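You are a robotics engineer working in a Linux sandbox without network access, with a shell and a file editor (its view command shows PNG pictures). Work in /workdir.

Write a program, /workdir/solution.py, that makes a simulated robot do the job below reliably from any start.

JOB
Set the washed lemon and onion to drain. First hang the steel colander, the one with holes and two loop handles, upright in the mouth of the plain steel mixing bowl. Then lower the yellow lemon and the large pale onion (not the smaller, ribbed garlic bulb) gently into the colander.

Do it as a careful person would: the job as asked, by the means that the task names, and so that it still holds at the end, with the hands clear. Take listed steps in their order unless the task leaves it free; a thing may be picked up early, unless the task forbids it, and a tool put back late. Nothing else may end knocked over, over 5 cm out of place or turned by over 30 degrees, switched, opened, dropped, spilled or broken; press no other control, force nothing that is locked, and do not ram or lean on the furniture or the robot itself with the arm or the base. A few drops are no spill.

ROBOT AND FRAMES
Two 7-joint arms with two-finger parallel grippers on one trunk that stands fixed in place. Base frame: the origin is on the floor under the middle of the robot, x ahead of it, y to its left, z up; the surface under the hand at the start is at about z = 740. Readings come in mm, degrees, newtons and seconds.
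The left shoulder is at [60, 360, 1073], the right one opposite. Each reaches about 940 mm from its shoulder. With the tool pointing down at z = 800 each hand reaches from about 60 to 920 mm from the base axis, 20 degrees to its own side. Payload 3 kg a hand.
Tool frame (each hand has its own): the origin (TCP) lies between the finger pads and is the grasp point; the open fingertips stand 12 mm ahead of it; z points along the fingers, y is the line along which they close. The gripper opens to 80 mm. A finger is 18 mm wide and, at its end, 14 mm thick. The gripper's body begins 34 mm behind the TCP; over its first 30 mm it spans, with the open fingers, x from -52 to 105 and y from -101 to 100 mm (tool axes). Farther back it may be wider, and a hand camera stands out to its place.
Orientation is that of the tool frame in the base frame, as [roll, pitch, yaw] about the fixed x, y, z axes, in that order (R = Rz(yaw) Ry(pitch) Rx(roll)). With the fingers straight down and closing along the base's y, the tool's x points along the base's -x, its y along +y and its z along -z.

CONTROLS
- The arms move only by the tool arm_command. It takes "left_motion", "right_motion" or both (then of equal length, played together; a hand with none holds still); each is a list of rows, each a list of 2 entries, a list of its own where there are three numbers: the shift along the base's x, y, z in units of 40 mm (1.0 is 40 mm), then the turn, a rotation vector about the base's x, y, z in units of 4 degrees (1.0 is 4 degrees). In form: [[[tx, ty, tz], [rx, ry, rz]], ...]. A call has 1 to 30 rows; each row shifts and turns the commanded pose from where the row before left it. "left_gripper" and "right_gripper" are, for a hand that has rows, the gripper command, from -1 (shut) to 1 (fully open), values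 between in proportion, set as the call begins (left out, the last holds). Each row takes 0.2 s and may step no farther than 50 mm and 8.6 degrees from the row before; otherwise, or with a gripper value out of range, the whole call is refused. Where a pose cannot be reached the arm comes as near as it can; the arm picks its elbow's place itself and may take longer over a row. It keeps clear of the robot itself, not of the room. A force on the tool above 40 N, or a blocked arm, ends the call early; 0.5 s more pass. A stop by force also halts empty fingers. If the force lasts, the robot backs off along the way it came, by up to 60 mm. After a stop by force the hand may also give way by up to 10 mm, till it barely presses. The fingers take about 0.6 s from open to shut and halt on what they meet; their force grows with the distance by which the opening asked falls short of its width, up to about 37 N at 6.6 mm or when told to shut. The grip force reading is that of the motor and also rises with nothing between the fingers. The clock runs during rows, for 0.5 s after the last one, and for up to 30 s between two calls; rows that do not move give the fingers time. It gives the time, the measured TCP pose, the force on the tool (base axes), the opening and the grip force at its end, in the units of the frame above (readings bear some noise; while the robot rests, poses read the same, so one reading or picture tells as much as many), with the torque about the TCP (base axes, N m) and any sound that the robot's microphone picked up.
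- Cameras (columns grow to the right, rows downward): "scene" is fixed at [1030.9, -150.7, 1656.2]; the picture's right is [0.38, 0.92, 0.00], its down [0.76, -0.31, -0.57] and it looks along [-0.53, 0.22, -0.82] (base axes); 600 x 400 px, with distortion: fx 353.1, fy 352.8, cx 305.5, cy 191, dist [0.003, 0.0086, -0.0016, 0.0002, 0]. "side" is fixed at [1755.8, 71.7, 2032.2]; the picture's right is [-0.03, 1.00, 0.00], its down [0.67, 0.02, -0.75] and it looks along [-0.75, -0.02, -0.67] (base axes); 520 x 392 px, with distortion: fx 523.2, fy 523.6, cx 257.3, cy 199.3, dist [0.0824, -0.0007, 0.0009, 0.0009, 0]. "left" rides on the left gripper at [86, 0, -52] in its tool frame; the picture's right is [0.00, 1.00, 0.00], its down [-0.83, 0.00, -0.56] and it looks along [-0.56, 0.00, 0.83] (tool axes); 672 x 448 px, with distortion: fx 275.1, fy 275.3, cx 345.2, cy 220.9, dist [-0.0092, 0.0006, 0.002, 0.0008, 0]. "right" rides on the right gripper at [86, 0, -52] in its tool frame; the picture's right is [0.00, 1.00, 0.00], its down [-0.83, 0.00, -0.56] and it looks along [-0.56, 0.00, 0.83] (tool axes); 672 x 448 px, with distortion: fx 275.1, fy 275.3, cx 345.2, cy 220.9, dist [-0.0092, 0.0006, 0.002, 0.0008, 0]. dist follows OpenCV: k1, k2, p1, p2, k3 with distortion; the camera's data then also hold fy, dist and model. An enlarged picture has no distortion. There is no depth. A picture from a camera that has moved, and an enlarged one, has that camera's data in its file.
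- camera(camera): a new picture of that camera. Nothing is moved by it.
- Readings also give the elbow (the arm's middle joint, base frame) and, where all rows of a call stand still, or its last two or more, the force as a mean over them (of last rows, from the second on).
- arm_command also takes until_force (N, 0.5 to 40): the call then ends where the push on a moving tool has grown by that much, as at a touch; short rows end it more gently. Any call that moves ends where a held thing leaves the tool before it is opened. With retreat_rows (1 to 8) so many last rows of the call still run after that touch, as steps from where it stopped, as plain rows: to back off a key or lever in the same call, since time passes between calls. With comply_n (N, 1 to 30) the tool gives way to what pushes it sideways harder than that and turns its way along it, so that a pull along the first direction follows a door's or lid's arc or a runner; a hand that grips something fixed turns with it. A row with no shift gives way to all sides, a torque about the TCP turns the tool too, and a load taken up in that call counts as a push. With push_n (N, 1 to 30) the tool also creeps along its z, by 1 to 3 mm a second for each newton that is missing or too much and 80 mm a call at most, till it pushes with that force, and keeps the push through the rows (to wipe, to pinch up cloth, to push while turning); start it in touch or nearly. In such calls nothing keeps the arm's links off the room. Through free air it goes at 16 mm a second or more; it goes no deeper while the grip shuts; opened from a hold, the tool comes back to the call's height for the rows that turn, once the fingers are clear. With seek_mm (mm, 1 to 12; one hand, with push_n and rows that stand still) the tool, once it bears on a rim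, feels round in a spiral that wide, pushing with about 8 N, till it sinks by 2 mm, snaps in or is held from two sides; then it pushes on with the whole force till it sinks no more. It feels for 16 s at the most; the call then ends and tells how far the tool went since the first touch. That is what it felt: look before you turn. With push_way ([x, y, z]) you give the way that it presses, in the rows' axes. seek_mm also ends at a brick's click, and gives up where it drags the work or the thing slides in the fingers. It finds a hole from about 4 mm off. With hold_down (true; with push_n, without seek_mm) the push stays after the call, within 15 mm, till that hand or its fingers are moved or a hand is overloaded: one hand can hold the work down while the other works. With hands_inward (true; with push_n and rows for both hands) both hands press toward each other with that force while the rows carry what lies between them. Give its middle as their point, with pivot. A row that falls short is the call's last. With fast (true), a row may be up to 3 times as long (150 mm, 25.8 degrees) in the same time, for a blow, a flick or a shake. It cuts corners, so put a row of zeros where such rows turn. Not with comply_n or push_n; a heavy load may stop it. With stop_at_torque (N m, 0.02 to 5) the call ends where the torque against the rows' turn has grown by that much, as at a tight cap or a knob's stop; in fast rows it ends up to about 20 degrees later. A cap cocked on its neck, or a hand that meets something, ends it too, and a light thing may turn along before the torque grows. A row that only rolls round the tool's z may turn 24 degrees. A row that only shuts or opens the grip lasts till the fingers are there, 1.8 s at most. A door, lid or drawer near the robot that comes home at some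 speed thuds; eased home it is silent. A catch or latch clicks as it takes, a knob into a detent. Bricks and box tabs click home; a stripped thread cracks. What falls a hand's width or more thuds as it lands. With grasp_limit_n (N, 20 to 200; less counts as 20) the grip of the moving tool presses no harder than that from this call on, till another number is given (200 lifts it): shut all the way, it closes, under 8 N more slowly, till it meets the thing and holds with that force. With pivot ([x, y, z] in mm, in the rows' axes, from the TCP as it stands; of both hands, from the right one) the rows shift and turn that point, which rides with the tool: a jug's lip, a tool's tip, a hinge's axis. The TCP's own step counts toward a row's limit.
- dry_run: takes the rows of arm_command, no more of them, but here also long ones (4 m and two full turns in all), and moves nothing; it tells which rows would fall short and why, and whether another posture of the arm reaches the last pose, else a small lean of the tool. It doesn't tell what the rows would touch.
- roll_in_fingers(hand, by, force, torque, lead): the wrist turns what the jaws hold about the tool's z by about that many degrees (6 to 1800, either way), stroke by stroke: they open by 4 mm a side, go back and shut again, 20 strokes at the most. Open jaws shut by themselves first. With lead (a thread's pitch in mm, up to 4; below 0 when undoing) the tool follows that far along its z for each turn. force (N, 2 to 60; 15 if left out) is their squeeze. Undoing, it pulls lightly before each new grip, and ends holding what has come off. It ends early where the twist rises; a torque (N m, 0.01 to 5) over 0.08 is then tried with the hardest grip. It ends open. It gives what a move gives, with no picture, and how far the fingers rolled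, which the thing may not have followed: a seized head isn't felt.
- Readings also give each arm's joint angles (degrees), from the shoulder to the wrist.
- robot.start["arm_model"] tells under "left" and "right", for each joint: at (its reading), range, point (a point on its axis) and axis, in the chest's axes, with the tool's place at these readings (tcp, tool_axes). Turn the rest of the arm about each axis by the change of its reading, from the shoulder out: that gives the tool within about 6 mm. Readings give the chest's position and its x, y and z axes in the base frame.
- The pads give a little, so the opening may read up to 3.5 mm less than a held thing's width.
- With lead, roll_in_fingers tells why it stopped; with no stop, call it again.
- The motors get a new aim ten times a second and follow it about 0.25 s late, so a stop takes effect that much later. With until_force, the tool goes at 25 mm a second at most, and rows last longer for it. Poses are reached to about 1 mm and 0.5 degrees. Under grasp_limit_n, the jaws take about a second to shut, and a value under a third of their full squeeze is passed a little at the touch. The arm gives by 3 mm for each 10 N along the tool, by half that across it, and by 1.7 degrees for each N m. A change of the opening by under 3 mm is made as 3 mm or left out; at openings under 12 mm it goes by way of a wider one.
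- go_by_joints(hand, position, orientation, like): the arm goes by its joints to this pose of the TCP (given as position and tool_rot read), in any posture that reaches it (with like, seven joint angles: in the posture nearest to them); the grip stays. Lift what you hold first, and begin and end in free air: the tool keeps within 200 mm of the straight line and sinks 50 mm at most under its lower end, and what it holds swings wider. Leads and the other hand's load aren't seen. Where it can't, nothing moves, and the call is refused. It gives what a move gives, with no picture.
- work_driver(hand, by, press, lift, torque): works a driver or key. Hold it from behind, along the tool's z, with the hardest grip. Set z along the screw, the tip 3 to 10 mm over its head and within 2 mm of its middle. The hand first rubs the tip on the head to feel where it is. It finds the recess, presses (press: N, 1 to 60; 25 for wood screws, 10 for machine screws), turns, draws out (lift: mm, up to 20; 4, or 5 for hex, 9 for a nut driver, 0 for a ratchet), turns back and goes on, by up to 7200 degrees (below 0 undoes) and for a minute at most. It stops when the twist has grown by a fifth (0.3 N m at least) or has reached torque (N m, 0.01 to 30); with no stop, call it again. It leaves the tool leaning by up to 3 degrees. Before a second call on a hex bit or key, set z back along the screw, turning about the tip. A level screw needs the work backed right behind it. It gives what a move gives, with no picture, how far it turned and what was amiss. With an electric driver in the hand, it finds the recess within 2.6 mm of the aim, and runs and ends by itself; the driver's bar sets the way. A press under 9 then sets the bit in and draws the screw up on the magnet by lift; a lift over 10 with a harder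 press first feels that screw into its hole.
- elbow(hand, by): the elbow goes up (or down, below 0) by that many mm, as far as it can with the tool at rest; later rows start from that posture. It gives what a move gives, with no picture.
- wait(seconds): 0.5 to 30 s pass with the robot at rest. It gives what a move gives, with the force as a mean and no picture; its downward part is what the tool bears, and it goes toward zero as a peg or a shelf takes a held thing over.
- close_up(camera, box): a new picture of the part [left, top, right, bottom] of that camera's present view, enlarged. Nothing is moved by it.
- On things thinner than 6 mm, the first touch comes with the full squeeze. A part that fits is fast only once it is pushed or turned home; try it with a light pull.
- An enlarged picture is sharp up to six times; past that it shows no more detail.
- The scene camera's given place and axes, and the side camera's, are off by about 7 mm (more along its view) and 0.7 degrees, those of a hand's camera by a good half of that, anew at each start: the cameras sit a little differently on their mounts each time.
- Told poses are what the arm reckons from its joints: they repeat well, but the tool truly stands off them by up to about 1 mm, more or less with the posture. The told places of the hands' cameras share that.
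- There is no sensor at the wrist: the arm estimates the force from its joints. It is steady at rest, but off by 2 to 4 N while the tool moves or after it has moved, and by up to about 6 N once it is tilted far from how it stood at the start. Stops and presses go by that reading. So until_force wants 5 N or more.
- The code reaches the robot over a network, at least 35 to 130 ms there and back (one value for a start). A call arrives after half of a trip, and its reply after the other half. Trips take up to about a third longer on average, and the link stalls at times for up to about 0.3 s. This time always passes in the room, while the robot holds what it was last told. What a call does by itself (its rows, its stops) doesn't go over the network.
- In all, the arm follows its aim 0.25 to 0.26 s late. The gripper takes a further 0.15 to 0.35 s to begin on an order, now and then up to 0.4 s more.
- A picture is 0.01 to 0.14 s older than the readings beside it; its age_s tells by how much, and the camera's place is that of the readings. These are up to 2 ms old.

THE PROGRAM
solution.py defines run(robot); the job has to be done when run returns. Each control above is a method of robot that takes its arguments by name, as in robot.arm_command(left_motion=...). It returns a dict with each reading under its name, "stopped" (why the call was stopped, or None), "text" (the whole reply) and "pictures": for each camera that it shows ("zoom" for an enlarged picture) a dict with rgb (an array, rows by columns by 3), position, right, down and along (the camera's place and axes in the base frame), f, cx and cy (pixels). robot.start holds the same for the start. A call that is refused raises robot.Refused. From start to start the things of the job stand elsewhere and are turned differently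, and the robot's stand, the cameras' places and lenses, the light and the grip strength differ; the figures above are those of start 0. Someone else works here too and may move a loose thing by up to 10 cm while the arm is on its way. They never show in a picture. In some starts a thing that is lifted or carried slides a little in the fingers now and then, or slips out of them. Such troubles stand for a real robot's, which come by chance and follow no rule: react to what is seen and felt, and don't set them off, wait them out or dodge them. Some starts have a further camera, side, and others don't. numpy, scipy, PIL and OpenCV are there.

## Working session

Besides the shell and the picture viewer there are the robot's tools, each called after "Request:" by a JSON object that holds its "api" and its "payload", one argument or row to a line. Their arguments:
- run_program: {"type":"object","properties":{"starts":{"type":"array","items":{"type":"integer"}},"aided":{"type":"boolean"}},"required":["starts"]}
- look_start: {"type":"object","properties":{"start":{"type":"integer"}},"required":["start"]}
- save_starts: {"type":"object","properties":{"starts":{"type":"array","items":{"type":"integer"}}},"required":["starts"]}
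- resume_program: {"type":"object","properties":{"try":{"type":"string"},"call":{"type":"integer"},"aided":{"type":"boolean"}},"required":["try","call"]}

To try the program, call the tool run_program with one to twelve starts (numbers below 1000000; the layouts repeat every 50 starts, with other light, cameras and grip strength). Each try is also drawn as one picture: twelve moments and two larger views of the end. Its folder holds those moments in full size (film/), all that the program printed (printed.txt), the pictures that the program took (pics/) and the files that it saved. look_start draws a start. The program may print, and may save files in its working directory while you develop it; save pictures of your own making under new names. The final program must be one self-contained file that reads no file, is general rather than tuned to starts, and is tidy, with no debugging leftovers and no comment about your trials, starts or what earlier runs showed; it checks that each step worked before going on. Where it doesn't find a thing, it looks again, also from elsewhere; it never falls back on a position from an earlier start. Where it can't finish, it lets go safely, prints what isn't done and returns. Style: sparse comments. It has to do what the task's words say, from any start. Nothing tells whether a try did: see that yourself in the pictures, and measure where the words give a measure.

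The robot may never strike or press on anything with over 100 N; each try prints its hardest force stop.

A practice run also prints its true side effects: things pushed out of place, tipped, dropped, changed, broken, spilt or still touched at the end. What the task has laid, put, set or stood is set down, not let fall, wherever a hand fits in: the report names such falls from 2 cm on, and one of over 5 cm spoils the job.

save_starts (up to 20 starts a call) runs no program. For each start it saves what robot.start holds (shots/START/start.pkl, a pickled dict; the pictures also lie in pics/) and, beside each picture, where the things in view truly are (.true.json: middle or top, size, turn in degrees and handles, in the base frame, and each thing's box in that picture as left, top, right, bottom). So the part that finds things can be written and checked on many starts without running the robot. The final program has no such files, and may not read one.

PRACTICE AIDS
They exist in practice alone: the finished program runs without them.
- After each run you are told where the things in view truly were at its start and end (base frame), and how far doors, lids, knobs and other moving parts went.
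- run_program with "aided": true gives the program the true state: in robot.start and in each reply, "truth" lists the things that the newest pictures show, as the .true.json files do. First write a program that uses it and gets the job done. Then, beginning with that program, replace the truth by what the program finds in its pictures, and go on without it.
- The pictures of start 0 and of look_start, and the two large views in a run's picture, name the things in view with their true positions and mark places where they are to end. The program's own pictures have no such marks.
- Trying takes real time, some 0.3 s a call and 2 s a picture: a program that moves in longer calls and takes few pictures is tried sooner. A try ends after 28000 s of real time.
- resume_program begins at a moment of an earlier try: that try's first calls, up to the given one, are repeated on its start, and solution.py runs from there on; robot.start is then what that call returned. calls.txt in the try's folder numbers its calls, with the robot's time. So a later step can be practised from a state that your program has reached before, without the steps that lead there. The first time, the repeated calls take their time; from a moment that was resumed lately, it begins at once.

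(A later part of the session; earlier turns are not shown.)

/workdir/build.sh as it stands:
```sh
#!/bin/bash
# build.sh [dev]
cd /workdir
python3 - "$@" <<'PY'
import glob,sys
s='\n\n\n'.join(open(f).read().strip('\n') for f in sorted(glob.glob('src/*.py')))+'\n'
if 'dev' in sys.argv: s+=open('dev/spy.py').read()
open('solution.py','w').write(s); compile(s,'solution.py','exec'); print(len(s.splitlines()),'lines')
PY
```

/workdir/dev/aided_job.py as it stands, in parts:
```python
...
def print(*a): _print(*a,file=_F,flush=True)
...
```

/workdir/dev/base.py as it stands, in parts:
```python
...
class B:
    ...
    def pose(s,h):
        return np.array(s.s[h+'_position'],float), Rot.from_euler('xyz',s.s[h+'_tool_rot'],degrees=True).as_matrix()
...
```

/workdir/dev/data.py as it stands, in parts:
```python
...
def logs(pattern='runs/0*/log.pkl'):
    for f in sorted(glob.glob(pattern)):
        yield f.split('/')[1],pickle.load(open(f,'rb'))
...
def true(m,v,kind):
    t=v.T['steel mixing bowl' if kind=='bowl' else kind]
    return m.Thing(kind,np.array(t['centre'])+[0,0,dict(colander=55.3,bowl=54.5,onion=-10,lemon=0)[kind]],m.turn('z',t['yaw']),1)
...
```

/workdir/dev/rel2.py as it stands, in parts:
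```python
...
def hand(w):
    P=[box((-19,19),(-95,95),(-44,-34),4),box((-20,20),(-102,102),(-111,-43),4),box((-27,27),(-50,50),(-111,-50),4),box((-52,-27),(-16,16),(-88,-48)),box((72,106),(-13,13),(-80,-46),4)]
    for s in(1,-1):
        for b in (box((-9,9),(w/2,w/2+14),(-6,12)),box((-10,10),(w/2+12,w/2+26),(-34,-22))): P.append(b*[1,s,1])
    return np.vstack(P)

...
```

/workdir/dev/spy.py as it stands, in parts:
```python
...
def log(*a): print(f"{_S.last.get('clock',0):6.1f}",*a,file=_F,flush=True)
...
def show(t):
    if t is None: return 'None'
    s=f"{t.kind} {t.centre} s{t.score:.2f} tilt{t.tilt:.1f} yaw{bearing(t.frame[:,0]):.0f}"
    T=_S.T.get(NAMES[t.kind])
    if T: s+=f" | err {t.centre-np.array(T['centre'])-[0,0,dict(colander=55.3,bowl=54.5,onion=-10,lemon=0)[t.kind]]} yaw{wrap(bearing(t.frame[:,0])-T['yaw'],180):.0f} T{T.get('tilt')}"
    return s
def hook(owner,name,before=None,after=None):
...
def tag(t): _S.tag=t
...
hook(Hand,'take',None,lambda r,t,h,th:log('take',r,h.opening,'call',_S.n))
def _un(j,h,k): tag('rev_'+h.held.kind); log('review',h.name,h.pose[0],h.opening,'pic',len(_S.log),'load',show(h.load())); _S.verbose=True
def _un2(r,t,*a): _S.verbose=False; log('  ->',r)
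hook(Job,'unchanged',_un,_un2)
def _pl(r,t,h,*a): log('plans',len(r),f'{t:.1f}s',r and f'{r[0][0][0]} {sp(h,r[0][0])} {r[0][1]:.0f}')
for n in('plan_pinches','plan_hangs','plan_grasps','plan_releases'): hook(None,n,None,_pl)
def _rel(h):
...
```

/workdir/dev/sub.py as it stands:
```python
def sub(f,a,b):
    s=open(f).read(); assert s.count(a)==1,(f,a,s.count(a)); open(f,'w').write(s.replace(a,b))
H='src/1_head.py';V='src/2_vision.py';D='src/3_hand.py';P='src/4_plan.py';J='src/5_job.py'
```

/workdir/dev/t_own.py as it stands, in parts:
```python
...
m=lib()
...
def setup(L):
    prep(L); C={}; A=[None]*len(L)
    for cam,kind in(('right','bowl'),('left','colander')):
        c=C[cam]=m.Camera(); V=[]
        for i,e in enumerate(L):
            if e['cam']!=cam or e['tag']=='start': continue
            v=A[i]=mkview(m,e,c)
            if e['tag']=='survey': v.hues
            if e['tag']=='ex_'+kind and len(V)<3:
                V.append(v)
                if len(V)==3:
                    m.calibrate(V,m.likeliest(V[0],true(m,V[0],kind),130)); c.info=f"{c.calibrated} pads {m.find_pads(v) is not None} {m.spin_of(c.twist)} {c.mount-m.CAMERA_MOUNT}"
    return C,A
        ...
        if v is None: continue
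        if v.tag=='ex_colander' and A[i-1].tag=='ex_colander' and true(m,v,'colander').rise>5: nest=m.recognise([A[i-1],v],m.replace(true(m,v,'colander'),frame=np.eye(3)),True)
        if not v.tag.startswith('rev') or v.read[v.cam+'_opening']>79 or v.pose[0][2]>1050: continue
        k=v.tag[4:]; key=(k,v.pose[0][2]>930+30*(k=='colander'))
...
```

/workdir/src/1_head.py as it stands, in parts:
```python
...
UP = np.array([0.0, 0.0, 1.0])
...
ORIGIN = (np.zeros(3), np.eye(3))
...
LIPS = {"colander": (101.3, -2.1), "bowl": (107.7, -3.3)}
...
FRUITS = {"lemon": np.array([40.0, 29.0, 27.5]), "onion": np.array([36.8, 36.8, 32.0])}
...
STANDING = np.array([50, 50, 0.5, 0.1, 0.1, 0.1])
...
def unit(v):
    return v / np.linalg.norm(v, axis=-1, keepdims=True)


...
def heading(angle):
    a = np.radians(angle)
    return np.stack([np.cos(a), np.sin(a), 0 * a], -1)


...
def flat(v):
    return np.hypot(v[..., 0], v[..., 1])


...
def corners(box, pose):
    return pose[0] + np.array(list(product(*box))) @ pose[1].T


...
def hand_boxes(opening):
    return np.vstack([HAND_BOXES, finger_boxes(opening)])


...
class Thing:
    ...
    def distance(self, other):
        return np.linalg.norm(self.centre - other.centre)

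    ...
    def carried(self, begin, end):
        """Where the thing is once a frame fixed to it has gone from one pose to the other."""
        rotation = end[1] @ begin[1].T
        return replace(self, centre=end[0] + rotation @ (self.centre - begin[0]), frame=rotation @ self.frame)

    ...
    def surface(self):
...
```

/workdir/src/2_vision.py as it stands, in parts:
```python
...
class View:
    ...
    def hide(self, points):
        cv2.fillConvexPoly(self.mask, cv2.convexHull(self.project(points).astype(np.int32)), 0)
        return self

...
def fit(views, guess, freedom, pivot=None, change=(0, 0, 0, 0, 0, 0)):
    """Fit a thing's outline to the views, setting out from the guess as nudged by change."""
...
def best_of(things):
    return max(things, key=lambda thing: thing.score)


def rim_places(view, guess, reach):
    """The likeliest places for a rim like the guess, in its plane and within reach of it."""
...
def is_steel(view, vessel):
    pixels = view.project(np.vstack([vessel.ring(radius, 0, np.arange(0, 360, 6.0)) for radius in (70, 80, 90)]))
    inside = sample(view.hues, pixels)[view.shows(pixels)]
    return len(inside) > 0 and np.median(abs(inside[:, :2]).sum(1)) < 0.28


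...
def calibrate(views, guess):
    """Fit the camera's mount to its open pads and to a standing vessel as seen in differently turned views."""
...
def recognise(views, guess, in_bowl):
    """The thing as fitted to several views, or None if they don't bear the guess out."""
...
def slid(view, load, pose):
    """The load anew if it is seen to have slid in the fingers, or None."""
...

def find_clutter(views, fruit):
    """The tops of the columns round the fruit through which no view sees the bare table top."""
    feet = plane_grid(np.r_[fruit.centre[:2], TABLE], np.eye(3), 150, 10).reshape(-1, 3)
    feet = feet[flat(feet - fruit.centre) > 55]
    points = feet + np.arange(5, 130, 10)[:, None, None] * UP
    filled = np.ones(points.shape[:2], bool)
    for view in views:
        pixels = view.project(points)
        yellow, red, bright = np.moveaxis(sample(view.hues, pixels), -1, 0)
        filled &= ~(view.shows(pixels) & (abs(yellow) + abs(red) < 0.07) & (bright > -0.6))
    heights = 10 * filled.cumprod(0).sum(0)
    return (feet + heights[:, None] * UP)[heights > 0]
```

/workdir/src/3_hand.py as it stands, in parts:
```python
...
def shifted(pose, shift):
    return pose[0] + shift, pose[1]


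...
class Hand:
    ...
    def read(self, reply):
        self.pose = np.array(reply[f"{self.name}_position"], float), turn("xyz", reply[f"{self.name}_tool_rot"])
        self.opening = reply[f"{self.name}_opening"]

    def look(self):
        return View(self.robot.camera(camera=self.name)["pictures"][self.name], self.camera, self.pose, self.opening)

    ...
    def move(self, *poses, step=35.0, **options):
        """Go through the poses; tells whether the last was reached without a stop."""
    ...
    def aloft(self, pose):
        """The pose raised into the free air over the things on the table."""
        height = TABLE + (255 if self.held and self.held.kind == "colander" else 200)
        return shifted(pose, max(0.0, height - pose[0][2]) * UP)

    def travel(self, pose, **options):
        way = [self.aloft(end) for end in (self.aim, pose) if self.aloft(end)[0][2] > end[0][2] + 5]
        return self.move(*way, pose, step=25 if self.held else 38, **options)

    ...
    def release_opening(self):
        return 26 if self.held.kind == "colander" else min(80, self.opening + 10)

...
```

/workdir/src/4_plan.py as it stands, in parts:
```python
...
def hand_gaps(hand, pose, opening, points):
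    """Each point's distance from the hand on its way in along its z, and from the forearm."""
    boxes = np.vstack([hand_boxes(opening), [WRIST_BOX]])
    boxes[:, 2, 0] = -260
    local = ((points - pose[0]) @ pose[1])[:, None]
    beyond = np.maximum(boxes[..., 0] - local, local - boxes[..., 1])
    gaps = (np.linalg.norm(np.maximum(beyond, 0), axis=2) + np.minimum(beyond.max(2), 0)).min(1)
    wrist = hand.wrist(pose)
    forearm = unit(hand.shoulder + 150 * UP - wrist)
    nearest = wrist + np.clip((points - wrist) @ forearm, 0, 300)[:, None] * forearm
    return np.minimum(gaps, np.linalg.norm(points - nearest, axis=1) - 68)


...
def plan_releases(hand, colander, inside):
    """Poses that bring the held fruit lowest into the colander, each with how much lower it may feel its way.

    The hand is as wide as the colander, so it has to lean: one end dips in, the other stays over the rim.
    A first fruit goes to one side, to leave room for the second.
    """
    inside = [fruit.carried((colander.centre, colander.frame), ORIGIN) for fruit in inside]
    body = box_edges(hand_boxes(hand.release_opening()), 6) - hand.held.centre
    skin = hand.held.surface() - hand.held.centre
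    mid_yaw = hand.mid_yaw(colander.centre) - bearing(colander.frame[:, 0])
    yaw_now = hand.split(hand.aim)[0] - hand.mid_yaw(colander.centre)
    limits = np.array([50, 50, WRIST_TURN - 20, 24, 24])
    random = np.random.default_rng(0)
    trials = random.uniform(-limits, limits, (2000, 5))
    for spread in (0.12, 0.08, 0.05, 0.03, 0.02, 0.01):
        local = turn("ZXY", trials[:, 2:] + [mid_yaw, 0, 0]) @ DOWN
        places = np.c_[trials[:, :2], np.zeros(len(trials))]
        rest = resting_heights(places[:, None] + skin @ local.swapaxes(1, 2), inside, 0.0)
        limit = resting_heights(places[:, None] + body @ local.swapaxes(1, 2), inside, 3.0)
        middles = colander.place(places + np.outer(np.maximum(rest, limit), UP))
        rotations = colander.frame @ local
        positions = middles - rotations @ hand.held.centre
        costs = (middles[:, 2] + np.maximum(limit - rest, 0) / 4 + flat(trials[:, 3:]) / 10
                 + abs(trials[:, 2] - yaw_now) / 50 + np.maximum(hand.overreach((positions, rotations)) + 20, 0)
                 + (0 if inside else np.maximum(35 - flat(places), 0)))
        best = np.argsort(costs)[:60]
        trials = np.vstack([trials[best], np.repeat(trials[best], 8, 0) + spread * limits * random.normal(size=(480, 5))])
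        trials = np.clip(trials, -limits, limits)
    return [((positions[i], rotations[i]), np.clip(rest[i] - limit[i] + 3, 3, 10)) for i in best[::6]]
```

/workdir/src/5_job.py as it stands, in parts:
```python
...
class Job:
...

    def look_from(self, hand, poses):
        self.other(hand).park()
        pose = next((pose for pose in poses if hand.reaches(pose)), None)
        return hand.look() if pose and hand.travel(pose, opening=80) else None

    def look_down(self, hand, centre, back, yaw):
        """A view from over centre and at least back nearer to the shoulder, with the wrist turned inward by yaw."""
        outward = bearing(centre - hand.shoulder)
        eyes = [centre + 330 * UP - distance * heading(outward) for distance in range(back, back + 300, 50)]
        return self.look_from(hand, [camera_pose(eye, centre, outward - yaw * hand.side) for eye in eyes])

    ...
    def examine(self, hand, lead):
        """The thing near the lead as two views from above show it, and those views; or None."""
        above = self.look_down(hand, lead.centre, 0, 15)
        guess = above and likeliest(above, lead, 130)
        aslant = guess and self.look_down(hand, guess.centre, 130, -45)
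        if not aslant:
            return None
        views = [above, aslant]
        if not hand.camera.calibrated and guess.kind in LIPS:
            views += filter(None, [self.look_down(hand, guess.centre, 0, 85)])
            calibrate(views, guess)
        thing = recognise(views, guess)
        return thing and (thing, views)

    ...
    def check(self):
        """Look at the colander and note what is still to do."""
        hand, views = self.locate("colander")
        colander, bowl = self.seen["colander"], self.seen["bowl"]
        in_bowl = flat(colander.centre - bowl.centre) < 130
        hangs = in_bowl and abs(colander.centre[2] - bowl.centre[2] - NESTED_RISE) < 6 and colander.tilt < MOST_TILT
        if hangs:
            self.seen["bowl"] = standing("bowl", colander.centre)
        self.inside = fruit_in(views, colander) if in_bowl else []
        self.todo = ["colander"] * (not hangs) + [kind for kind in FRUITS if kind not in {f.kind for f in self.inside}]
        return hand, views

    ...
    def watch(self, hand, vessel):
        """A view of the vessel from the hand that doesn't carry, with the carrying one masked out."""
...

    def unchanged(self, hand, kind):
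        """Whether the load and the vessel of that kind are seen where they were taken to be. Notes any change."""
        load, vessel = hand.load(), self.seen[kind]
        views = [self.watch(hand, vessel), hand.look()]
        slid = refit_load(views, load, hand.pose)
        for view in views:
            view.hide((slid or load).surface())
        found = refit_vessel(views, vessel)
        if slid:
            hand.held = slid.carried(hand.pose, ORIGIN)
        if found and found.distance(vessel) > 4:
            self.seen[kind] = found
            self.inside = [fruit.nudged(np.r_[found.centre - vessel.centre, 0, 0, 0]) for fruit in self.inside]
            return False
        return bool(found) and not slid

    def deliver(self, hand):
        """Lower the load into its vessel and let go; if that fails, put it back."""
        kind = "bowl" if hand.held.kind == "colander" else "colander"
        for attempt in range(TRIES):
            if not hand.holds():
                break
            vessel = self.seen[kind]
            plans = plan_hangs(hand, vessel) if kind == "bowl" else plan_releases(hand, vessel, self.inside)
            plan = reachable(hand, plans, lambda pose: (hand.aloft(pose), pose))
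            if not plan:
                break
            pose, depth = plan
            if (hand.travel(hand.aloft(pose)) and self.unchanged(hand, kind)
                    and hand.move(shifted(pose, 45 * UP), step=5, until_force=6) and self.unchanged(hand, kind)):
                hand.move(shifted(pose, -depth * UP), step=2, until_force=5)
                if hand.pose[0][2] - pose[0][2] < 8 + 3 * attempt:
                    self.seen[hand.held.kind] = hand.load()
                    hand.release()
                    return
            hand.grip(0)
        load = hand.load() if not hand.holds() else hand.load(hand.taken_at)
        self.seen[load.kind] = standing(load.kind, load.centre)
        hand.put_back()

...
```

View /workdir/view/a.png

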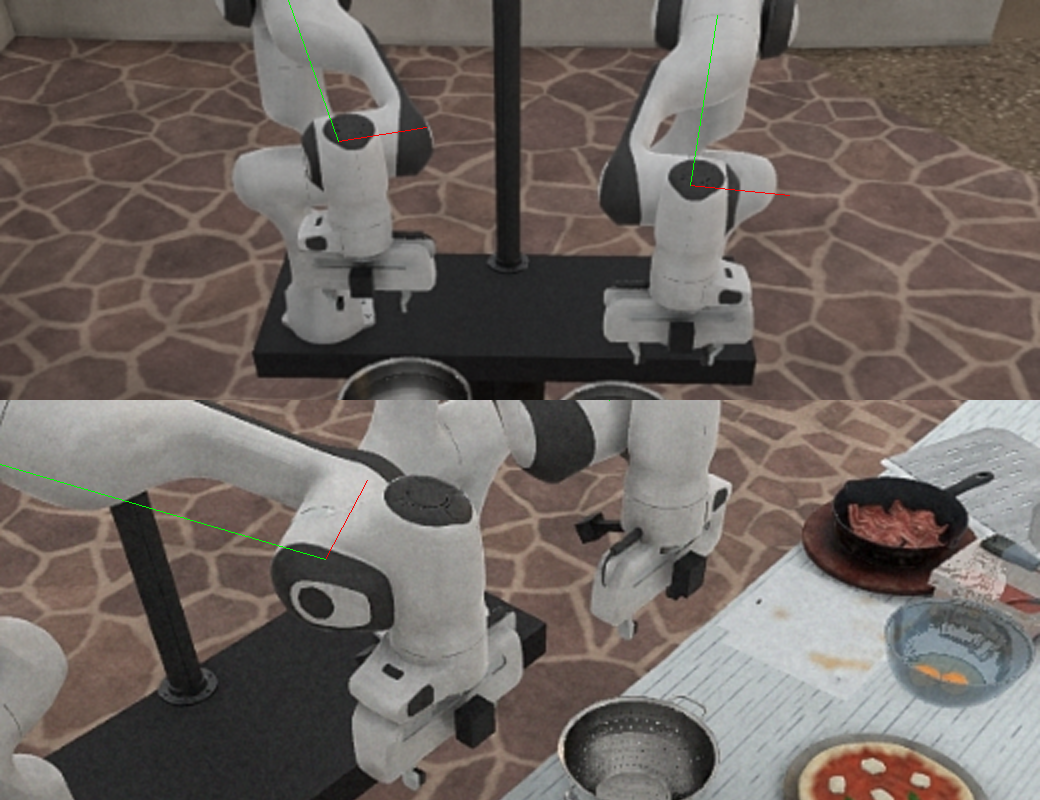

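```bash
cd /workdir && python3 - <<'EOF'
import sys; sys.path.insert(0,'dev')
from sub import *
sub(P,'''    """Each point's distance from the hand on its way in along its z, and from the forearm."""''',
'''    """Each point's distance from the hand on its way in along its z, and from the forearm with its wrist motor."""''')
sub(P,'''    nearest = wrist + np.clip((points - wrist) @ forearm, 0, 300)[:, None] * forearm
    return np.minimum(gaps, np.linalg.norm(points - nearest, axis=1) - 68)
''','''    motor = wrist + 80 * hand.side * unit(np.cross(forearm, pose[1][:, 2]))
    for end, length in ((wrist, 300), (motor, 120)):
        nearest = end + np.clip((points - end) @ forearm, 0, length)[:, None] * forearm
        gaps = np.minimum(gaps, np.linalg.norm(points - nearest, axis=1) - 68)
    return gaps
''')
sub(P,"hand_boxes(hand.release_opening()), 6)","hand_boxes(hand.release_opening() + 5), 6)")
sub(V,'''def find_clutter(''','''def drift(own, side, vessel, closely):
    """How far the vessel has moved over the table, or None if it isn't seen.

    The view from the side finds it anywhere, but roughly. The carrying hand's own is exact while it is high up.
    """
    def near(view, guess):
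        return [fit([view], guess, STANDING, change=np.r_[8 * heading(angle), 0, 0, 0]) for angle in range(0, 360, 60)]

    rough = best_of(near(side, vessel) + [fit([side], place, STANDING) for place in rim_places(side, vessel, 130)])
    exact = best_of(near(own, rough if rough.score > 0.65 else vessel))
    if exact.score > 0.85 and (closely or rough.score <= 0.65):
        found, tolerance = exact, 4 if closely else 12
    elif rough.score > 0.65:
        found, tolerance = rough, 12
    else:
        return None
    return (found.centre - vessel.centre) * [1, 1, 0] * (found.distance(vessel) > tolerance)


def find_clutter(''')
s=open(J).read()
a=s.index('    def unchanged('); b=s.index('    def deliver(')
s=s[:a]+'''    def unchanged(self, hand, kind, closely):
        """Whether the load and the vessel of that kind are seen where they were taken to be. Notes any change."""
        side, own = self.watch(hand, self.seen[kind]), hand.look()
        load = slid(own if hand.held.kind in FRUITS else side, hand.load(), hand.pose)
        if load:
            hand.held = load.carried(hand.pose, ORIGIN)
        shift = drift(own.hide(hand.load().surface()), side.hide(hand.load().surface()), self.seen[kind], closely)
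        if shift is None:
            return False
        for thing in (self.seen[kind], *self.inside):
            thing.centre = thing.centre + shift
        return not load and not shift.any()

'''+s[b:]
open(J,'w').write(s)
sub(J,'''            if (hand.travel(hand.aloft(pose)) and self.unchanged(hand, kind)
                    and hand.move(shifted(pose, 45 * UP), step=5, until_force=6) and self.unchanged(hand, kind)):''',
'''            if (hand.travel(hand.aloft(pose)) and self.unchanged(hand, kind, closely=True)
                    and hand.move(shifted(pose, 45 * UP), step=5, until_force=6)
                    and self.unchanged(hand, kind, closely=False)):''')
sub(J,'''        if not hand.camera.calibrated and guess.kind in LIPS:
            views += filter(None, [self.look_down(hand, guess.centre, 0, 85)])
            calibrate(views, guess)
        thing = recognise(views, guess)
''','''        in_bowl = self.in_bowl(guess)
        if not hand.camera.calibrated and not in_bowl and guess.kind in LIPS and is_steel(above, guess):
            views += filter(None, [self.look_down(hand, guess.centre, 0, 85)])
            calibrate(views, guess)
        thing = recognise(views, guess, in_bowl)
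''')
sub(J,'''    def look_from(self''','''    def in_bowl(self, thing):
        return thing.kind == "colander" and flat(thing.centre - self.seen["bowl"].centre) < 130

    def look_from(self''')
sub(J,'''        in_bowl = flat(colander.centre - bowl.centre) < 130
''','''        in_bowl = self.in_bowl(colander)
''')
sub('dev/spy.py','def _un(j,h,k):','def _un(j,h,k,closely):')
sub('dev/spy.py','def _un2(r,t,*a):','def _un2(r,t,*a,**k):')
sub('dev/spy.py',"'load',show(h.load())); _S.verbose=True","'load',show(h.load()))")
sub('dev/spy.py',"hook(Job,'unchanged',_un,_un2)","""hook(Job,'unchanged',_un,_un2)
hook(None,'slid',None,lambda r,t,*a:r and log('  SLID',show(r)))
hook(None,'drift',None,lambda r,t,o,s,v,c:(r is None or r.any()) and log('  DRIFT',r,'was',show(v)))""")
EOF
cat > dev/t_drift.py <<'EOF'
import sys; sys.path.insert(0,'dev')
from t_own import *
rng=np.random.default_rng(1)
for name,L in logs(sys.argv[1]):
    if name.endswith('start3'): continue
    C,A=setup(L); nest=None; last=None
    for i,v in enumerate(A):
        if v is None: continue
        if v.tag=='ex_colander' and A[i-1].tag=='ex_colander' and true(m,v,'colander').rise>5: nest=m.recognise([A[i-1],v],m.replace(true(m,v,'colander'),frame=np.eye(3)),True); n0=true(m,v,'colander').centre
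        if not v.tag.startswith('rev') or v.pose[0][2]<1050: continue
        own=A[i+1]; k=v.tag[4:]; closely=own.pose[0][2]>930+30*(k=='colander')
        if (k,closely)==last: continue
        last=(k,closely)
        for box in np.vstack([m.hand_boxes(own.read[own.cam+'_opening']),[m.WRIST_BOX]]): v.hide(m.corners(box,own.pose))
        load=true(m,own,k); ves=true(m,own,'bowl') if k=='colander' else m.replace(nest,centre=nest.centre+(true(m,own,'colander').centre-n0)*[1,1,0])
        v.hide(load.surface()); own.hide(load.surface()); out=[]; t=time.time()
        for d in (0,7,15,25,50,100):
            s=d*m.heading(rng.uniform(0,360)); r=m.drift(own,v,m.replace(ves,centre=ves.centre-s),closely)
            out.append(f"{d}:"+('None' if r is None else 'same' if not r.any() else f"{np.linalg.norm(r-s):.0f}"))
        print(name,k,closely,out,f'{(time.time()-t)/6:.1f}s')
EOF
python3 dev/t_drift.py 'runs/01[12]*/log.pkl'
```

```text
011_start2 colander True ['0:same', '7:1', '15:1', '25:1', '50:1', '100:1'] 0.4s
011_start2 colander False ['0:same', '7:same', '15:2', '25:3', '50:3', '100:3'] 0.4s
011_start2 lemon True ['0:same', '7:1', '15:1', '25:1', '50:1', '100:8'] 0.4s
011_start2 lemon False ['0:same', '7:same', '15:1', '25:1', '50:2', '100:6'] 0.4s
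011_start2 onion True ['0:same', '7:1', '15:0', '25:1', '50:1', '100:7'] 0.4s
011_start2 onion False ['0:same', '7:same', '15:1', '25:0', '50:2', '100:6'] 0.4s
012_start0 colander True ['0:same', '7:2', '15:2', '25:2', '50:2', '100:2'] 0.4s
012_start0 colander False ['0:same', '7:same', '15:4', '25:4', '50:4', '100:3'] 0.4s
012_start0 lemon True ['0:same', '7:1', '15:1', '25:2', '50:1', '100:3'] 0.4s
012_start0 lemon False ['0:same', '7:same', '15:2', '25:2', '50:3', '100:4'] 0.4s
012_start0 onion True ['0:same', '7:1', '15:1', '25:1', '50:3', '100:1'] 0.4s
012_start0 onion False ['0:same', '7:21', '15:same', '25:19', '50:1', '100:26'] 0.4s
012_start0 onion True ['0:same', '7:1', '15:2', '25:1', '50:None', '100:7'] 0.4s
012_start0 onion False ['0:same', '7:same', '15:1', '25:1', '50:1', '100:1'] 0.4s
012_start1 colander True ['0:same', '7:1', '15:1', '25:1', '50:1', '100:1'] 0.4s
012_start1 colander False ['0:same', '7:same', '15:4', '25:4', '50:4', '100:4'] 0.4s
012_start1 lemon True ['0:same', '7:1', '15:1', '25:1', '50:1', '100:6'] 0.4s
012_start1 lemon False ['0:same', '7:same', '15:1', '25:1', '50:3', '100:3'] 0.4s
012_start1 lemon True ['0:same', '7:0', '15:0', '25:0', '50:0', '100:0'] 0.4s
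012_start1 lemon False ['0:same', '7:same', '15:1', '25:1', '50:2', '100:24'] 0.4s
012_start1 onion True ['0:same', '7:0', '15:0', '25:0', '50:0', '100:4'] 0.4s
012_start1 onion False ['0:same', '7:same', '15:2', '25:2', '50:2', '100:6'] 0.4s
012_start10 colander True ['0:same', '7:2', '15:2', '25:2', '50:2', '100:2'] 0.4s
012_start10 colander False ['0:same', '7:same', '15:4', '25:5', '50:4', '100:4'] 0.4s
012_start10 lemon True ['0:same', '7:2', '15:2', '25:2', '50:2', '100:3'] 0.4s
012_start10 lemon False ['0:same', '7:same', '15:1', '25:1', '50:1', '100:2'] 0.4s
012_start10 onion True ['0:same', '7:1', '15:1', '25:0', '50:1', '100:6'] 0.4s
012_start10 onion False ['0:same', '7:same', '15:1', '25:1', '50:1', '100:5'] 0.4s
012_start4 colander True ['0:same', '7:1', '15:1', '25:1', '50:1', '100:1'] 0.3s
012_start4 colander False ['0:same', '7:same', '15:4', '25:4', '50:4', '100:4'] 0.4s
012_start4 colander True ['0:same', '7:1', '15:1', '25:1', '50:1', '100:1'] 0.4s
012_start4 colander False ['0:same', '7:same', '15:4', '25:4', '50:4', '100:4'] 0.3s
012_start4 lemon True ['0:same', '7:1', '15:1', '25:1', '50:1', '100:None'] 0.4s
012_start4 lemon False ['0:same', '7:same', '15:0', '25:0', '50:1', '100:5'] 0.4s
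012_start4 onion True ['0:same', '7:0', '15:0', '25:0', '50:0', '100:0'] 0.4s
012_start4 onion False ['0:same', '7:same', '15:0', '25:0', '50:None', '100:None'] 0.4s
012_start5 colander True ['0:same', '7:1', '15:1', '25:1', '50:1', '100:1'] 0.4s
012_start5 colander False ['0:same', '7:same', '15:3', '25:3', '50:3', '100:3'] 0.4s
012_start5 lemon True ['0:same', '7:1', '15:1', '25:1', '50:1', '100:7'] 0.4s
012_start5 lemon False ['0:same', '7:same', '15:0', '25:2', '50:4', '100:6'] 0.4s
012_start5 onion True ['0:same', '7:1', '15:1', '25:1', '50:1', '100:3'] 0.4s
012_start5 onion False ['0:same', '7:same', '15:1', '25:0', '50:1', '100:7'] 0.4s
012_start6 colander True ['0:same', '7:1', '15:1', '25:1', '50:1', '100:1'] 0.4s
012_start6 colander False ['0:same', '7:same', '15:3', '25:3', '50:3', '100:3'] 0.4s
012_start6 lemon True ['0:same', '7:0', '15:0', '25:3', '50:0', '100:3'] 0.4s
012_start6 lemon False ['0:same', '7:same', '15:1', '25:2', '50:1', '100:6'] 0.4s
012_start6 onion True ['0:same', '7:0', '15:0', '25:0', '50:0', '100:6'] 0.4s
012_start6 onion False ['0:same', '7:same', '15:1', '25:1', '50:2', '100:7'] 0.4s
012_start7 colander True ['0:same', '7:1', '15:1', '25:1', '50:1', '100:1'] 0.4s
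012_start7 colander False ['0:same', '7:same', '15:7', '25:7', '50:7', '100:7'] 0.4s
012_start7 colander True ['0:same', '7:1', '15:1', '25:1', '50:1', '100:1'] 0.4s
012_start7 colander False ['0:same', '7:same', '15:7', '25:7', '50:7', '100:7'] 0.4s
012_start7 colander True ['0:same', '7:1', '15:1', '25:1', '50:1', '100:1'] 0.4s
012_start7 colander False ['0:same', '7:same', '15:same', '25:8', '50:8', '100:8'] 0.4s
012_start7 colander True ['0:same', '7:1', '15:1', '25:1', '50:1', '100:1'] 0.4s
012_start7 colander False ['0:same', '7:7', '15:7', '25:7', '50:7', '100:7'] 0.4s
012_start7 colander True ['0:same', '7:1', '15:1', '25:1', '50:1', '100:1'] 0.4s
012_start7 colander False ['0:same', '7:same', '15:7', '25:7', '50:7', '100:7'] 0.4s
012_start7 lemon True ['0:same', '7:2', '15:2', '25:1', '50:2', '100:4'] 0.4s
012_start7 lemon False ['0:same', '7:same', '15:1', '25:2', '50:4', '100:6'] 0.4s
012_start7 onion True ['0:same', '7:2', '15:2', '25:2', '50:2', '100:5'] 0.4s
012_start7 onion False ['0:same', '7:same', '15:2', '25:2', '50:1', '100:4'] 0.4s
012_start8 colander True ['0:same', '7:1', '15:0', '25:0', '50:1', '100:0'] 0.4s
012_start8 colander False ['0:same', '7:same', '15:4', '25:4', '50:4', '100:4'] 0.3s
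012_start8 lemon True ['0:same', '7:0', '15:0', '25:0', '50:3', '100:3'] 0.4s
012_start8 lemon False ['0:same', '7:same', '15:1', '25:1', '50:1', '100:6'] 0.4s
012_start8 onion True ['0:same', '7:0', '15:0', '25:0', '50:5', '100:8'] 0.4s
012_start8 onion False ['0:same', '7:same', '15:1', '25:1', '50:1', '100:4'] 0.4s
012_start9 colander True ['0:same', '7:1', '15:1', '25:1', '50:1', '100:1'] 0.4s
012_start9 colander False ['0:same', '7:same', '15:3', '25:3', '50:3', '100:3'] 0.4s
012_start9 lemon True ['0:same', '7:1', '15:1', '25:1', '50:1', '100:None'] 0.4s
012_start9 lemon False ['0:same', '7:same', '15:5', '25:5', '50:5', '100:29'] 0.4s
012_start9 lemon True ['0:same', '7:1', '15:1', '25:1', '50:2', '100:1'] 0.4s
012_start9 lemon False ['0:same', '7:same', '15:5', '25:7', '50:5', '100:2'] 0.4s
012_start9 onion True ['0:same', '7:0', '15:0', '25:0', '50:1', '100:1'] 0.4s
012_start9 onion False ['0:same', '7:same', '15:3', '25:1', '50:3', '100:None'] 0.4s
```

```bash
cd /workdir && ./build.sh dev
```

```text
1119 lines
```

Request:
{"api": "run_program", "payload": {
  "starts": [3,7,8,9,11,12,13,14,15,16],
  "aided": true
}}

```text
start 3: the program ran to its end; ended at 247 s after 152 calls; force stops 0; side effects: none; picture: runs/013_start3/film.png
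truly, at the start (base frame, mm): colander middle [419.0, 234.0, 796.0], turned -95.0 degrees; mixing bowl top [455.0, -106.0, 744.0], turned -84.0 degrees; lemon middle [658.0, -108.0, 768.0], turned -92.0 degrees; onion middle [761.0, -212.0, 779.0], turned 98.0 degrees; steel mixing bowl middle [455.0, -106.0, 795.0], turned -84.0 degrees; tomato middle [632.0, -424.0, 788.0]; piece of mozzarella middle [673.0, 409.0, 754.0], turned 114.0 degrees; wooden spoon middle [740.0, -326.0, 747.0], turned 0.0 degrees; piece of mozzarella middle [720.0, 359.0, 754.0], turned 71.0 degrees; basil leaf middle [704.0, 391.0, 752.0], turned 140.0 degrees; mushroom middle [737.0, -434.0, 782.0], turned 37.0 degrees
truly, at the end (base frame, mm): colander middle [455.0, -107.0, 808.0], turned -141.0 degrees; mixing bowl top [455.0, -106.0, 744.0], turned -84.0 degrees; lemon middle [453.0, -136.0, 798.0], turned -132.0 degrees; onion middle [439.0, -78.0, 814.0], turned 95.0 degrees; tomato middle [632.0, -424.0, 788.0]; tomato middle [638.0, -520.0, 788.0]
truly, parts that move: dial turns from 0 (shut) to 355 (open) degrees: 0 at the start, 0 to 0 on the way, 0 at the end
The colander hangs in the bowl, with the lemon and the onion in it.

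start 7: the program ran to its end; ended at 221 s after 129 calls; force stops 0; side effects: none; picture: runs/013_start7/film.png
truly, at the start (base frame, mm): colander middle [470.0, 200.0, 796.0], turned 90.0 degrees; mixing bowl top [462.0, -171.0, 744.0], turned 180.0 degrees; lemon middle [763.0, -116.0, 768.0], turned -104.0 degrees; onion middle [674.0, -142.0, 779.0], turned -179.0 degrees; steel mixing bowl middle [462.0, -171.0, 795.0], turned 180.0 degrees; piece of mozzarella middle [720.0, 359.0, 754.0], turned 71.0 degrees; piece of mozzarella middle [673.0, 409.0, 754.0], turned 114.0 degrees; basil leaf middle [704.0, 391.0, 752.0], turned 140.0 degrees; plain pizza base middle [740.0, 120.0, 750.0], turned 80.0 degrees; pizza pan middle [740.0, 120.0, 747.0], turned 0.0 degrees; piece of mozzarella middle [734.0, 427.0, 754.0], turned 160.0 degrees; basil leaf middle [764.0, 405.0, 752.0], turned 50.0 degrees; piece of mozzarella middle [788.0, 379.0, 754.0], turned 54.0 degrees; margherita pizza middle [740.0, 425.0, 750.0], turned 40.0 degrees; piece of mozzarella middle [694.0, 475.0, 754.0], turned 167.0 degrees; pizza pan middle [740.0, 425.0, 747.0], turned 0.0 degrees
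truly, at the end (base frame, mm): colander middle [462.0, -171.0, 808.0], turned 81.0 degrees; mixing bowl top [462.0, -171.0, 744.0], turned -179.0 degrees; lemon middle [495.0, -176.0, 797.0], turned -72.0 degrees; onion middle [435.0, -179.0, 813.0], turned -158.0 degrees; tomato middle [632.0, -424.0, 788.0]; steel mixing bowl middle [462.0, -171.0, 795.0], turned -179.0 degrees; tomato middle [638.0, -520.0, 788.0]
truly, parts that move: dial turns from 0 (shut) to 355 (open) degrees: 0 at the start, 0 to 0 on the way, 0 at the end
The colander hangs in the bowl, with the lemon and the onion in it.

start 8: the program ran to its end; ended at 227 s after 130 calls; force stops 0; side effects: none; picture: runs/013_start8/film.png
truly, at the start (base frame, mm): colander middle [570.0, 150.0, 796.0], turned 90.0 degrees; mixing bowl top [528.0, -342.0, 744.0], turned 80.0 degrees; lemon middle [930.0, -224.0, 768.0], turned -180.0 degrees; onion middle [759.0, -289.0, 779.0], turned -150.0 degrees; steel mixing bowl middle [528.0, -342.0, 795.0], turned 80.0 degrees; piece of mozzarella middle [773.0, 359.0, 754.0], turned 114.0 degrees; tomato middle [732.0, -474.0, 788.0]; piece of mozzarella middle [820.0, 309.0, 754.0], turned 71.0 degrees; basil leaf middle [804.0, 341.0, 752.0], turned 140.0 degrees; plain pizza base middle [840.0, 70.0, 750.0], turned 80.0 degrees; pizza pan middle [840.0, 70.0, 747.0], turned 0.0 degrees; piece of mozzarella middle [834.0, 377.0, 754.0], turned 160.0 degrees; piece of mozzarella middle [794.0, 425.0, 754.0], turned 167.0 degrees; margherita pizza middle [840.0, 375.0, 750.0], turned 40.0 degrees; basil leaf middle [864.0, 355.0, 752.0], turned 50.0 degrees; pizza pan middle [840.0, 375.0, 747.0], turned 0.0 degrees
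truly, at the end (base frame, mm): colander middle [528.0, -342.0, 808.0], turned 60.0 degrees; mixing bowl top [528.0, -342.0, 744.0], turned 80.0 degrees; lemon middle [509.0, -368.0, 801.0], turned -177.0 degrees; onion middle [550.0, -318.0, 811.0], turned 153.0 degrees; steel mixing bowl middle [528.0, -342.0, 795.0], turned 80.0 degrees
The colander hangs in the bowl, with the lemon and the onion in it.

start 9: the program ran to its end; ended at 266 s after 153 calls; force stops 0; side effects: none; picture: runs/013_start9/film.png
truly, at the start (base frame, mm): colander middle [520.0, 250.0, 796.0], turned 90.0 degrees; mixing bowl top [493.0, -88.0, 744.0], turned -16.0 degrees; lemon middle [873.0, -84.0, 768.0], turned -30.0 degrees; onion middle [723.0, -152.0, 779.0], turned -82.0 degrees; steel mixing bowl middle [493.0, -88.0, 795.0], turned -16.0 degrees; plain pizza base middle [790.0, 170.0, 750.0], turned 80.0 degrees; pizza pan middle [790.0, 170.0, 747.0], turned 0.0 degrees
truly, at the end (base frame, mm): colander middle [493.0, -88.0, 808.0], turned 90.0 degrees; mixing bowl top [493.0, -88.0, 744.0], turned -16.0 degrees; lemon middle [528.0, -77.0, 798.0], turned -67.0 degrees; onion middle [474.0, -112.0, 811.0], turned -14.0 degrees
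truly, parts that move: dial turns from 0 (shut) to 355 (open) degrees: 0 at the start, 0 to 0 on the way, 0 at the end
The colander hangs in the bowl, with the lemon and the onion in it.

start 11: the program ran to its end; ended at 229 s after 129 calls; force stops 0; side effects: none; picture: runs/013_start11/film.png
truly, at the start (base frame, mm): colander middle [412.0, 134.0, 796.0], turned 80.0 degrees; mixing bowl top [469.0, -155.0, 744.0], turned -91.0 degrees; lemon middle [759.0, -143.0, 768.0], turned 94.0 degrees; onion middle [805.0, -293.0, 779.0], turned 102.0 degrees; steel mixing bowl middle [469.0, -155.0, 795.0], turned -91.0 degrees; piece of mozzarella middle [720.0, 309.0, 754.0], turned 71.0 degrees; piece of mozzarella middle [673.0, 359.0, 754.0], turned 114.0 degrees; basil leaf middle [704.0, 341.0, 752.0], turned 140.0 degrees; tomato middle [632.0, -474.0, 788.0]
truly, at the end (base frame, mm): colander middle [470.0, -155.0, 808.0], turned 81.0 degrees; mixing bowl top [470.0, -155.0, 744.0], turned -91.0 degrees; lemon middle [501.0, -174.0, 798.0], turned 63.0 degrees; onion middle [458.0, -127.0, 812.0], turned 10.0 degrees; tomato middle [632.0, -474.0, 788.0]; steel mixing bowl middle [470.0, -155.0, 795.0], turned -91.0 degrees; tomato middle [638.0, -570.0, 788.0]
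truly, parts that move: dial turns from 0 (shut) to 355 (open) degrees: 0 at the start, 0 to 0 on the way, 0 at the end
The colander hangs in the bowl, with the lemon and the onion in it.

start 12: the program ran to its end; ended at 248 s after 142 calls; force stops 0; side effects: none; picture: runs/013_start12/film.png
truly, at the start (base frame, mm): colander middle [419.0, 186.0, 796.0], turned 89.0 degrees; mixing bowl top [426.0, -183.0, 744.0], turned 19.0 degrees; lemon middle [733.0, -105.0, 768.0], turned 148.0 degrees; onion middle [724.0, -222.0, 779.0], turned 61.0 degrees; steel mixing bowl middle [426.0, -183.0, 795.0], turned 19.0 degrees; tomato middle [632.0, -424.0, 788.0]; wooden spoon middle [740.0, -326.0, 747.0], turned 0.0 degrees; mushroom middle [737.0, -434.0, 782.0], turned 37.0 degrees; plain pizza base middle [740.0, 120.0, 750.0], turned 80.0 degrees; pizza pan middle [740.0, 120.0, 747.0], turned 0.0 degrees; cherry tomato middle [750.0, -470.0, 776.0], turned 30.0 degrees; tomato middle [638.0, -520.0, 788.0]; piece of mozzarella middle [720.0, 359.0, 754.0], turned 71.0 degrees; piece of mozzarella middle [673.0, 409.0, 754.0], turned 114.0 degrees; wooden board middle [740.0, -475.0, 751.0], turned 0.0 degrees; basil leaf middle [704.0, 391.0, 752.0], turned 140.0 degrees
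truly, at the end (base frame, mm): colander middle [426.0, -183.0, 808.0], turned 61.0 degrees; mixing bowl top [426.0, -183.0, 744.0], turned 18.0 degrees; lemon middle [461.0, -196.0, 799.0], turned 78.0 degrees; onion middle [404.0, -164.0, 812.0], turned 25.0 degrees; steel mixing bowl middle [426.0, -183.0, 795.0], turned 18.0 degrees; tomato middle [632.0, -424.0, 788.0]; tomato middle [638.0, -520.0, 788.0]
truly, parts that move: dial turns from 0 (shut) to 355 (open) degrees: 0 at the start, 0 to 0 on the way, 0 at the end
The colander hangs in the bowl, with the lemon and the onion in it.

start 13: the program ran to its end; ended at 182 s after 135 calls; force stops 0; side effects: none; picture: runs/013_start13/film.png
truly, at the start (base frame, mm): colander middle [520.0, 250.0, 796.0], turned 90.0 degrees; mixing bowl top [481.0, -215.0, 744.0], turned -77.0 degrees; lemon middle [556.0, 6.0, 768.0], turned 103.0 degrees; onion middle [816.0, -188.0, 779.0], turned 50.0 degrees; steel mixing bowl middle [481.0, -215.0, 795.0], turned -77.0 degrees; tomato middle [682.0, -374.0, 788.0]; piece of mozzarella middle [770.0, 409.0, 754.0], turned 71.0 degrees; piece of mozzarella middle [723.0, 459.0, 754.0], turned 114.0 degrees; basil leaf middle [754.0, 441.0, 752.0], turned 140.0 degrees; plain pizza base middle [790.0, 170.0, 750.0], turned 80.0 degrees; pizza pan middle [790.0, 170.0, 747.0], turned 0.0 degrees
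truly, at the end (base frame, mm): colander middle [305.0, 463.0, 56.0], turned 130.0 degrees; mixing bowl top [481.0, -215.0, 744.0], turned -77.0 degrees; lemon middle [556.0, 6.0, 768.0], turned 103.0 degrees; onion middle [816.0, -188.0, 779.0], turned 50.0 degrees; steel mixing bowl middle [481.0, -215.0, 795.0], turned -77.0 degrees
truly, parts that move: dial turns from 0 (shut) to 355 (open) degrees: 0 at the start, 0 to 0 on the way, 0 at the end
Not done: placing the colander, the lemon, the onion, because the colander is nowhere to be seen.

start 14: the program ran to its end; ended at 244 s after 145 calls; force stops 0; side effects: none; picture: runs/013_start14/film.png
truly, at the start (base frame, mm): colander middle [429.0, 237.0, 796.0], turned -88.0 degrees; mixing bowl top [430.0, -196.0, 744.0], turned -104.0 degrees; lemon middle [681.0, -145.0, 768.0], turned -137.0 degrees; onion middle [828.0, -189.0, 779.0], turned -73.0 degrees; steel mixing bowl middle [430.0, -196.0, 795.0], turned -104.0 degrees; tomato middle [632.0, -424.0, 788.0]; wooden spoon middle [740.0, -326.0, 747.0], turned 0.0 degrees; mushroom middle [737.0, -434.0, 782.0], turned 37.0 degrees; piece of mozzarella middle [673.0, 409.0, 754.0], turned 114.0 degrees; piece of mozzarella middle [720.0, 359.0, 754.0], turned 71.0 degrees; basil leaf middle [704.0, 391.0, 752.0], turned 140.0 degrees; tomato middle [638.0, -520.0, 788.0]
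truly, at the end (base frame, mm): colander middle [430.0, -196.0, 808.0], turned -126.0 degrees; mixing bowl top [430.0, -196.0, 744.0], turned -104.0 degrees; lemon middle [459.0, -219.0, 798.0], turned -123.0 degrees; onion middle [420.0, -169.0, 811.0], turned -20.0 degrees; steel mixing bowl middle [430.0, -196.0, 795.0], turned -104.0 degrees; tomato middle [632.0, -424.0, 788.0]; tomato middle [638.0, -520.0, 788.0]
The colander hangs in the bowl, with the lemon and the onion in it.

start 15: the program ran to its end; ended at 218 s after 129 calls; force stops 0; side effects: none; picture: runs/013_start15/film.png
truly, at the start (base frame, mm): colander middle [468.0, 313.0, 796.0], turned 176.0 degrees; mixing bowl top [540.0, -120.0, 744.0], turned 0.0 degrees; lemon middle [755.0, -78.0, 768.0], turned 166.0 degrees; onion middle [864.0, -216.0, 779.0], turned -22.0 degrees; steel mixing bowl middle [540.0, -120.0, 795.0], turned 0.0 degrees; tomato middle [682.0, -424.0, 788.0]; piece of mozzarella middle [723.0, 409.0, 754.0], turned 114.0 degrees; wooden spoon middle [790.0, -326.0, 747.0], turned 0.0 degrees; piece of mozzarella middle [770.0, 359.0, 754.0], turned 71.0 degrees; basil leaf middle [754.0, 391.0, 752.0], turned 140.0 degrees; mushroom middle [787.0, -434.0, 782.0], turned 37.0 degrees; piece of mozzarella middle [744.0, 475.0, 754.0], turned 167.0 degrees; piece of mozzarella middle [784.0, 427.0, 754.0], turned 160.0 degrees
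truly, at the end (base frame, mm): colander middle [540.0, -120.0, 808.0], turned 180.0 degrees; mixing bowl top [540.0, -120.0, 744.0], turned 0.0 degrees; lemon middle [530.0, -153.0, 797.0], turned -177.0 degrees; onion middle [556.0, -96.0, 812.0], turned -6.0 degrees
truly, parts that move: dial turns from 0 (shut) to 355 (open) degrees: 0 at the start, 0 to 0 on the way, 0 at the end
The colander hangs in the bowl, with the lemon and the onion in it.

start 16: the program ran to its end; ended at 204 s after 215 calls; force stops 0; side effects: none; picture: runs/013_start16/film.png
truly, at the start (base frame, mm): colander middle [411.0, 259.0, 796.0], turned 77.0 degrees; mixing bowl top [402.0, -308.0, 744.0], turned -86.0 degrees; lemon middle [813.0, -192.0, 768.0], turned 102.0 degrees; onion middle [640.0, -144.0, 779.0], turned 39.0 degrees; steel mixing bowl middle [402.0, -308.0, 795.0], turned -86.0 degrees; tomato middle [632.0, -424.0, 788.0]; wooden spoon middle [740.0, -326.0, 747.0], turned 0.0 degrees; piece of mozzarella middle [673.0, 409.0, 754.0], turned 114.0 degrees; piece of mozzarella middle [720.0, 359.0, 754.0], turned 71.0 degrees; basil leaf middle [704.0, 391.0, 752.0], turned 140.0 degrees; mushroom middle [737.0, -434.0, 782.0], turned 37.0 degrees; piece of mozzarella middle [734.0, 427.0, 754.0], turned 160.0 degrees; piece of mozzarella middle [694.0, 475.0, 754.0], turned 167.0 degrees; margherita pizza middle [740.0, 425.0, 750.0], turned 40.0 degrees; basil leaf middle [764.0, 405.0, 752.0], turned 50.0 degrees; plain pizza base middle [740.0, 120.0, 750.0], turned 80.0 degrees
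truly, at the end (base frame, mm): colander middle [414.0, 256.0, 796.0], turned 78.0 degrees; mixing bowl top [402.0, -308.0, 744.0], turned -86.0 degrees; lemon middle [813.0, -192.0, 768.0], turned 102.0 degrees; onion middle [640.0, -144.0, 779.0], turned 39.0 degrees; steel mixing bowl middle [402.0, -308.0, 795.0], turned -86.0 degrees; tomato middle [632.0, -424.0, 788.0]; tomato middle [638.0, -520.0, 788.0]
Not done: placing the colander, the lemon, the onion, because 6 tries at the colander failed.
```

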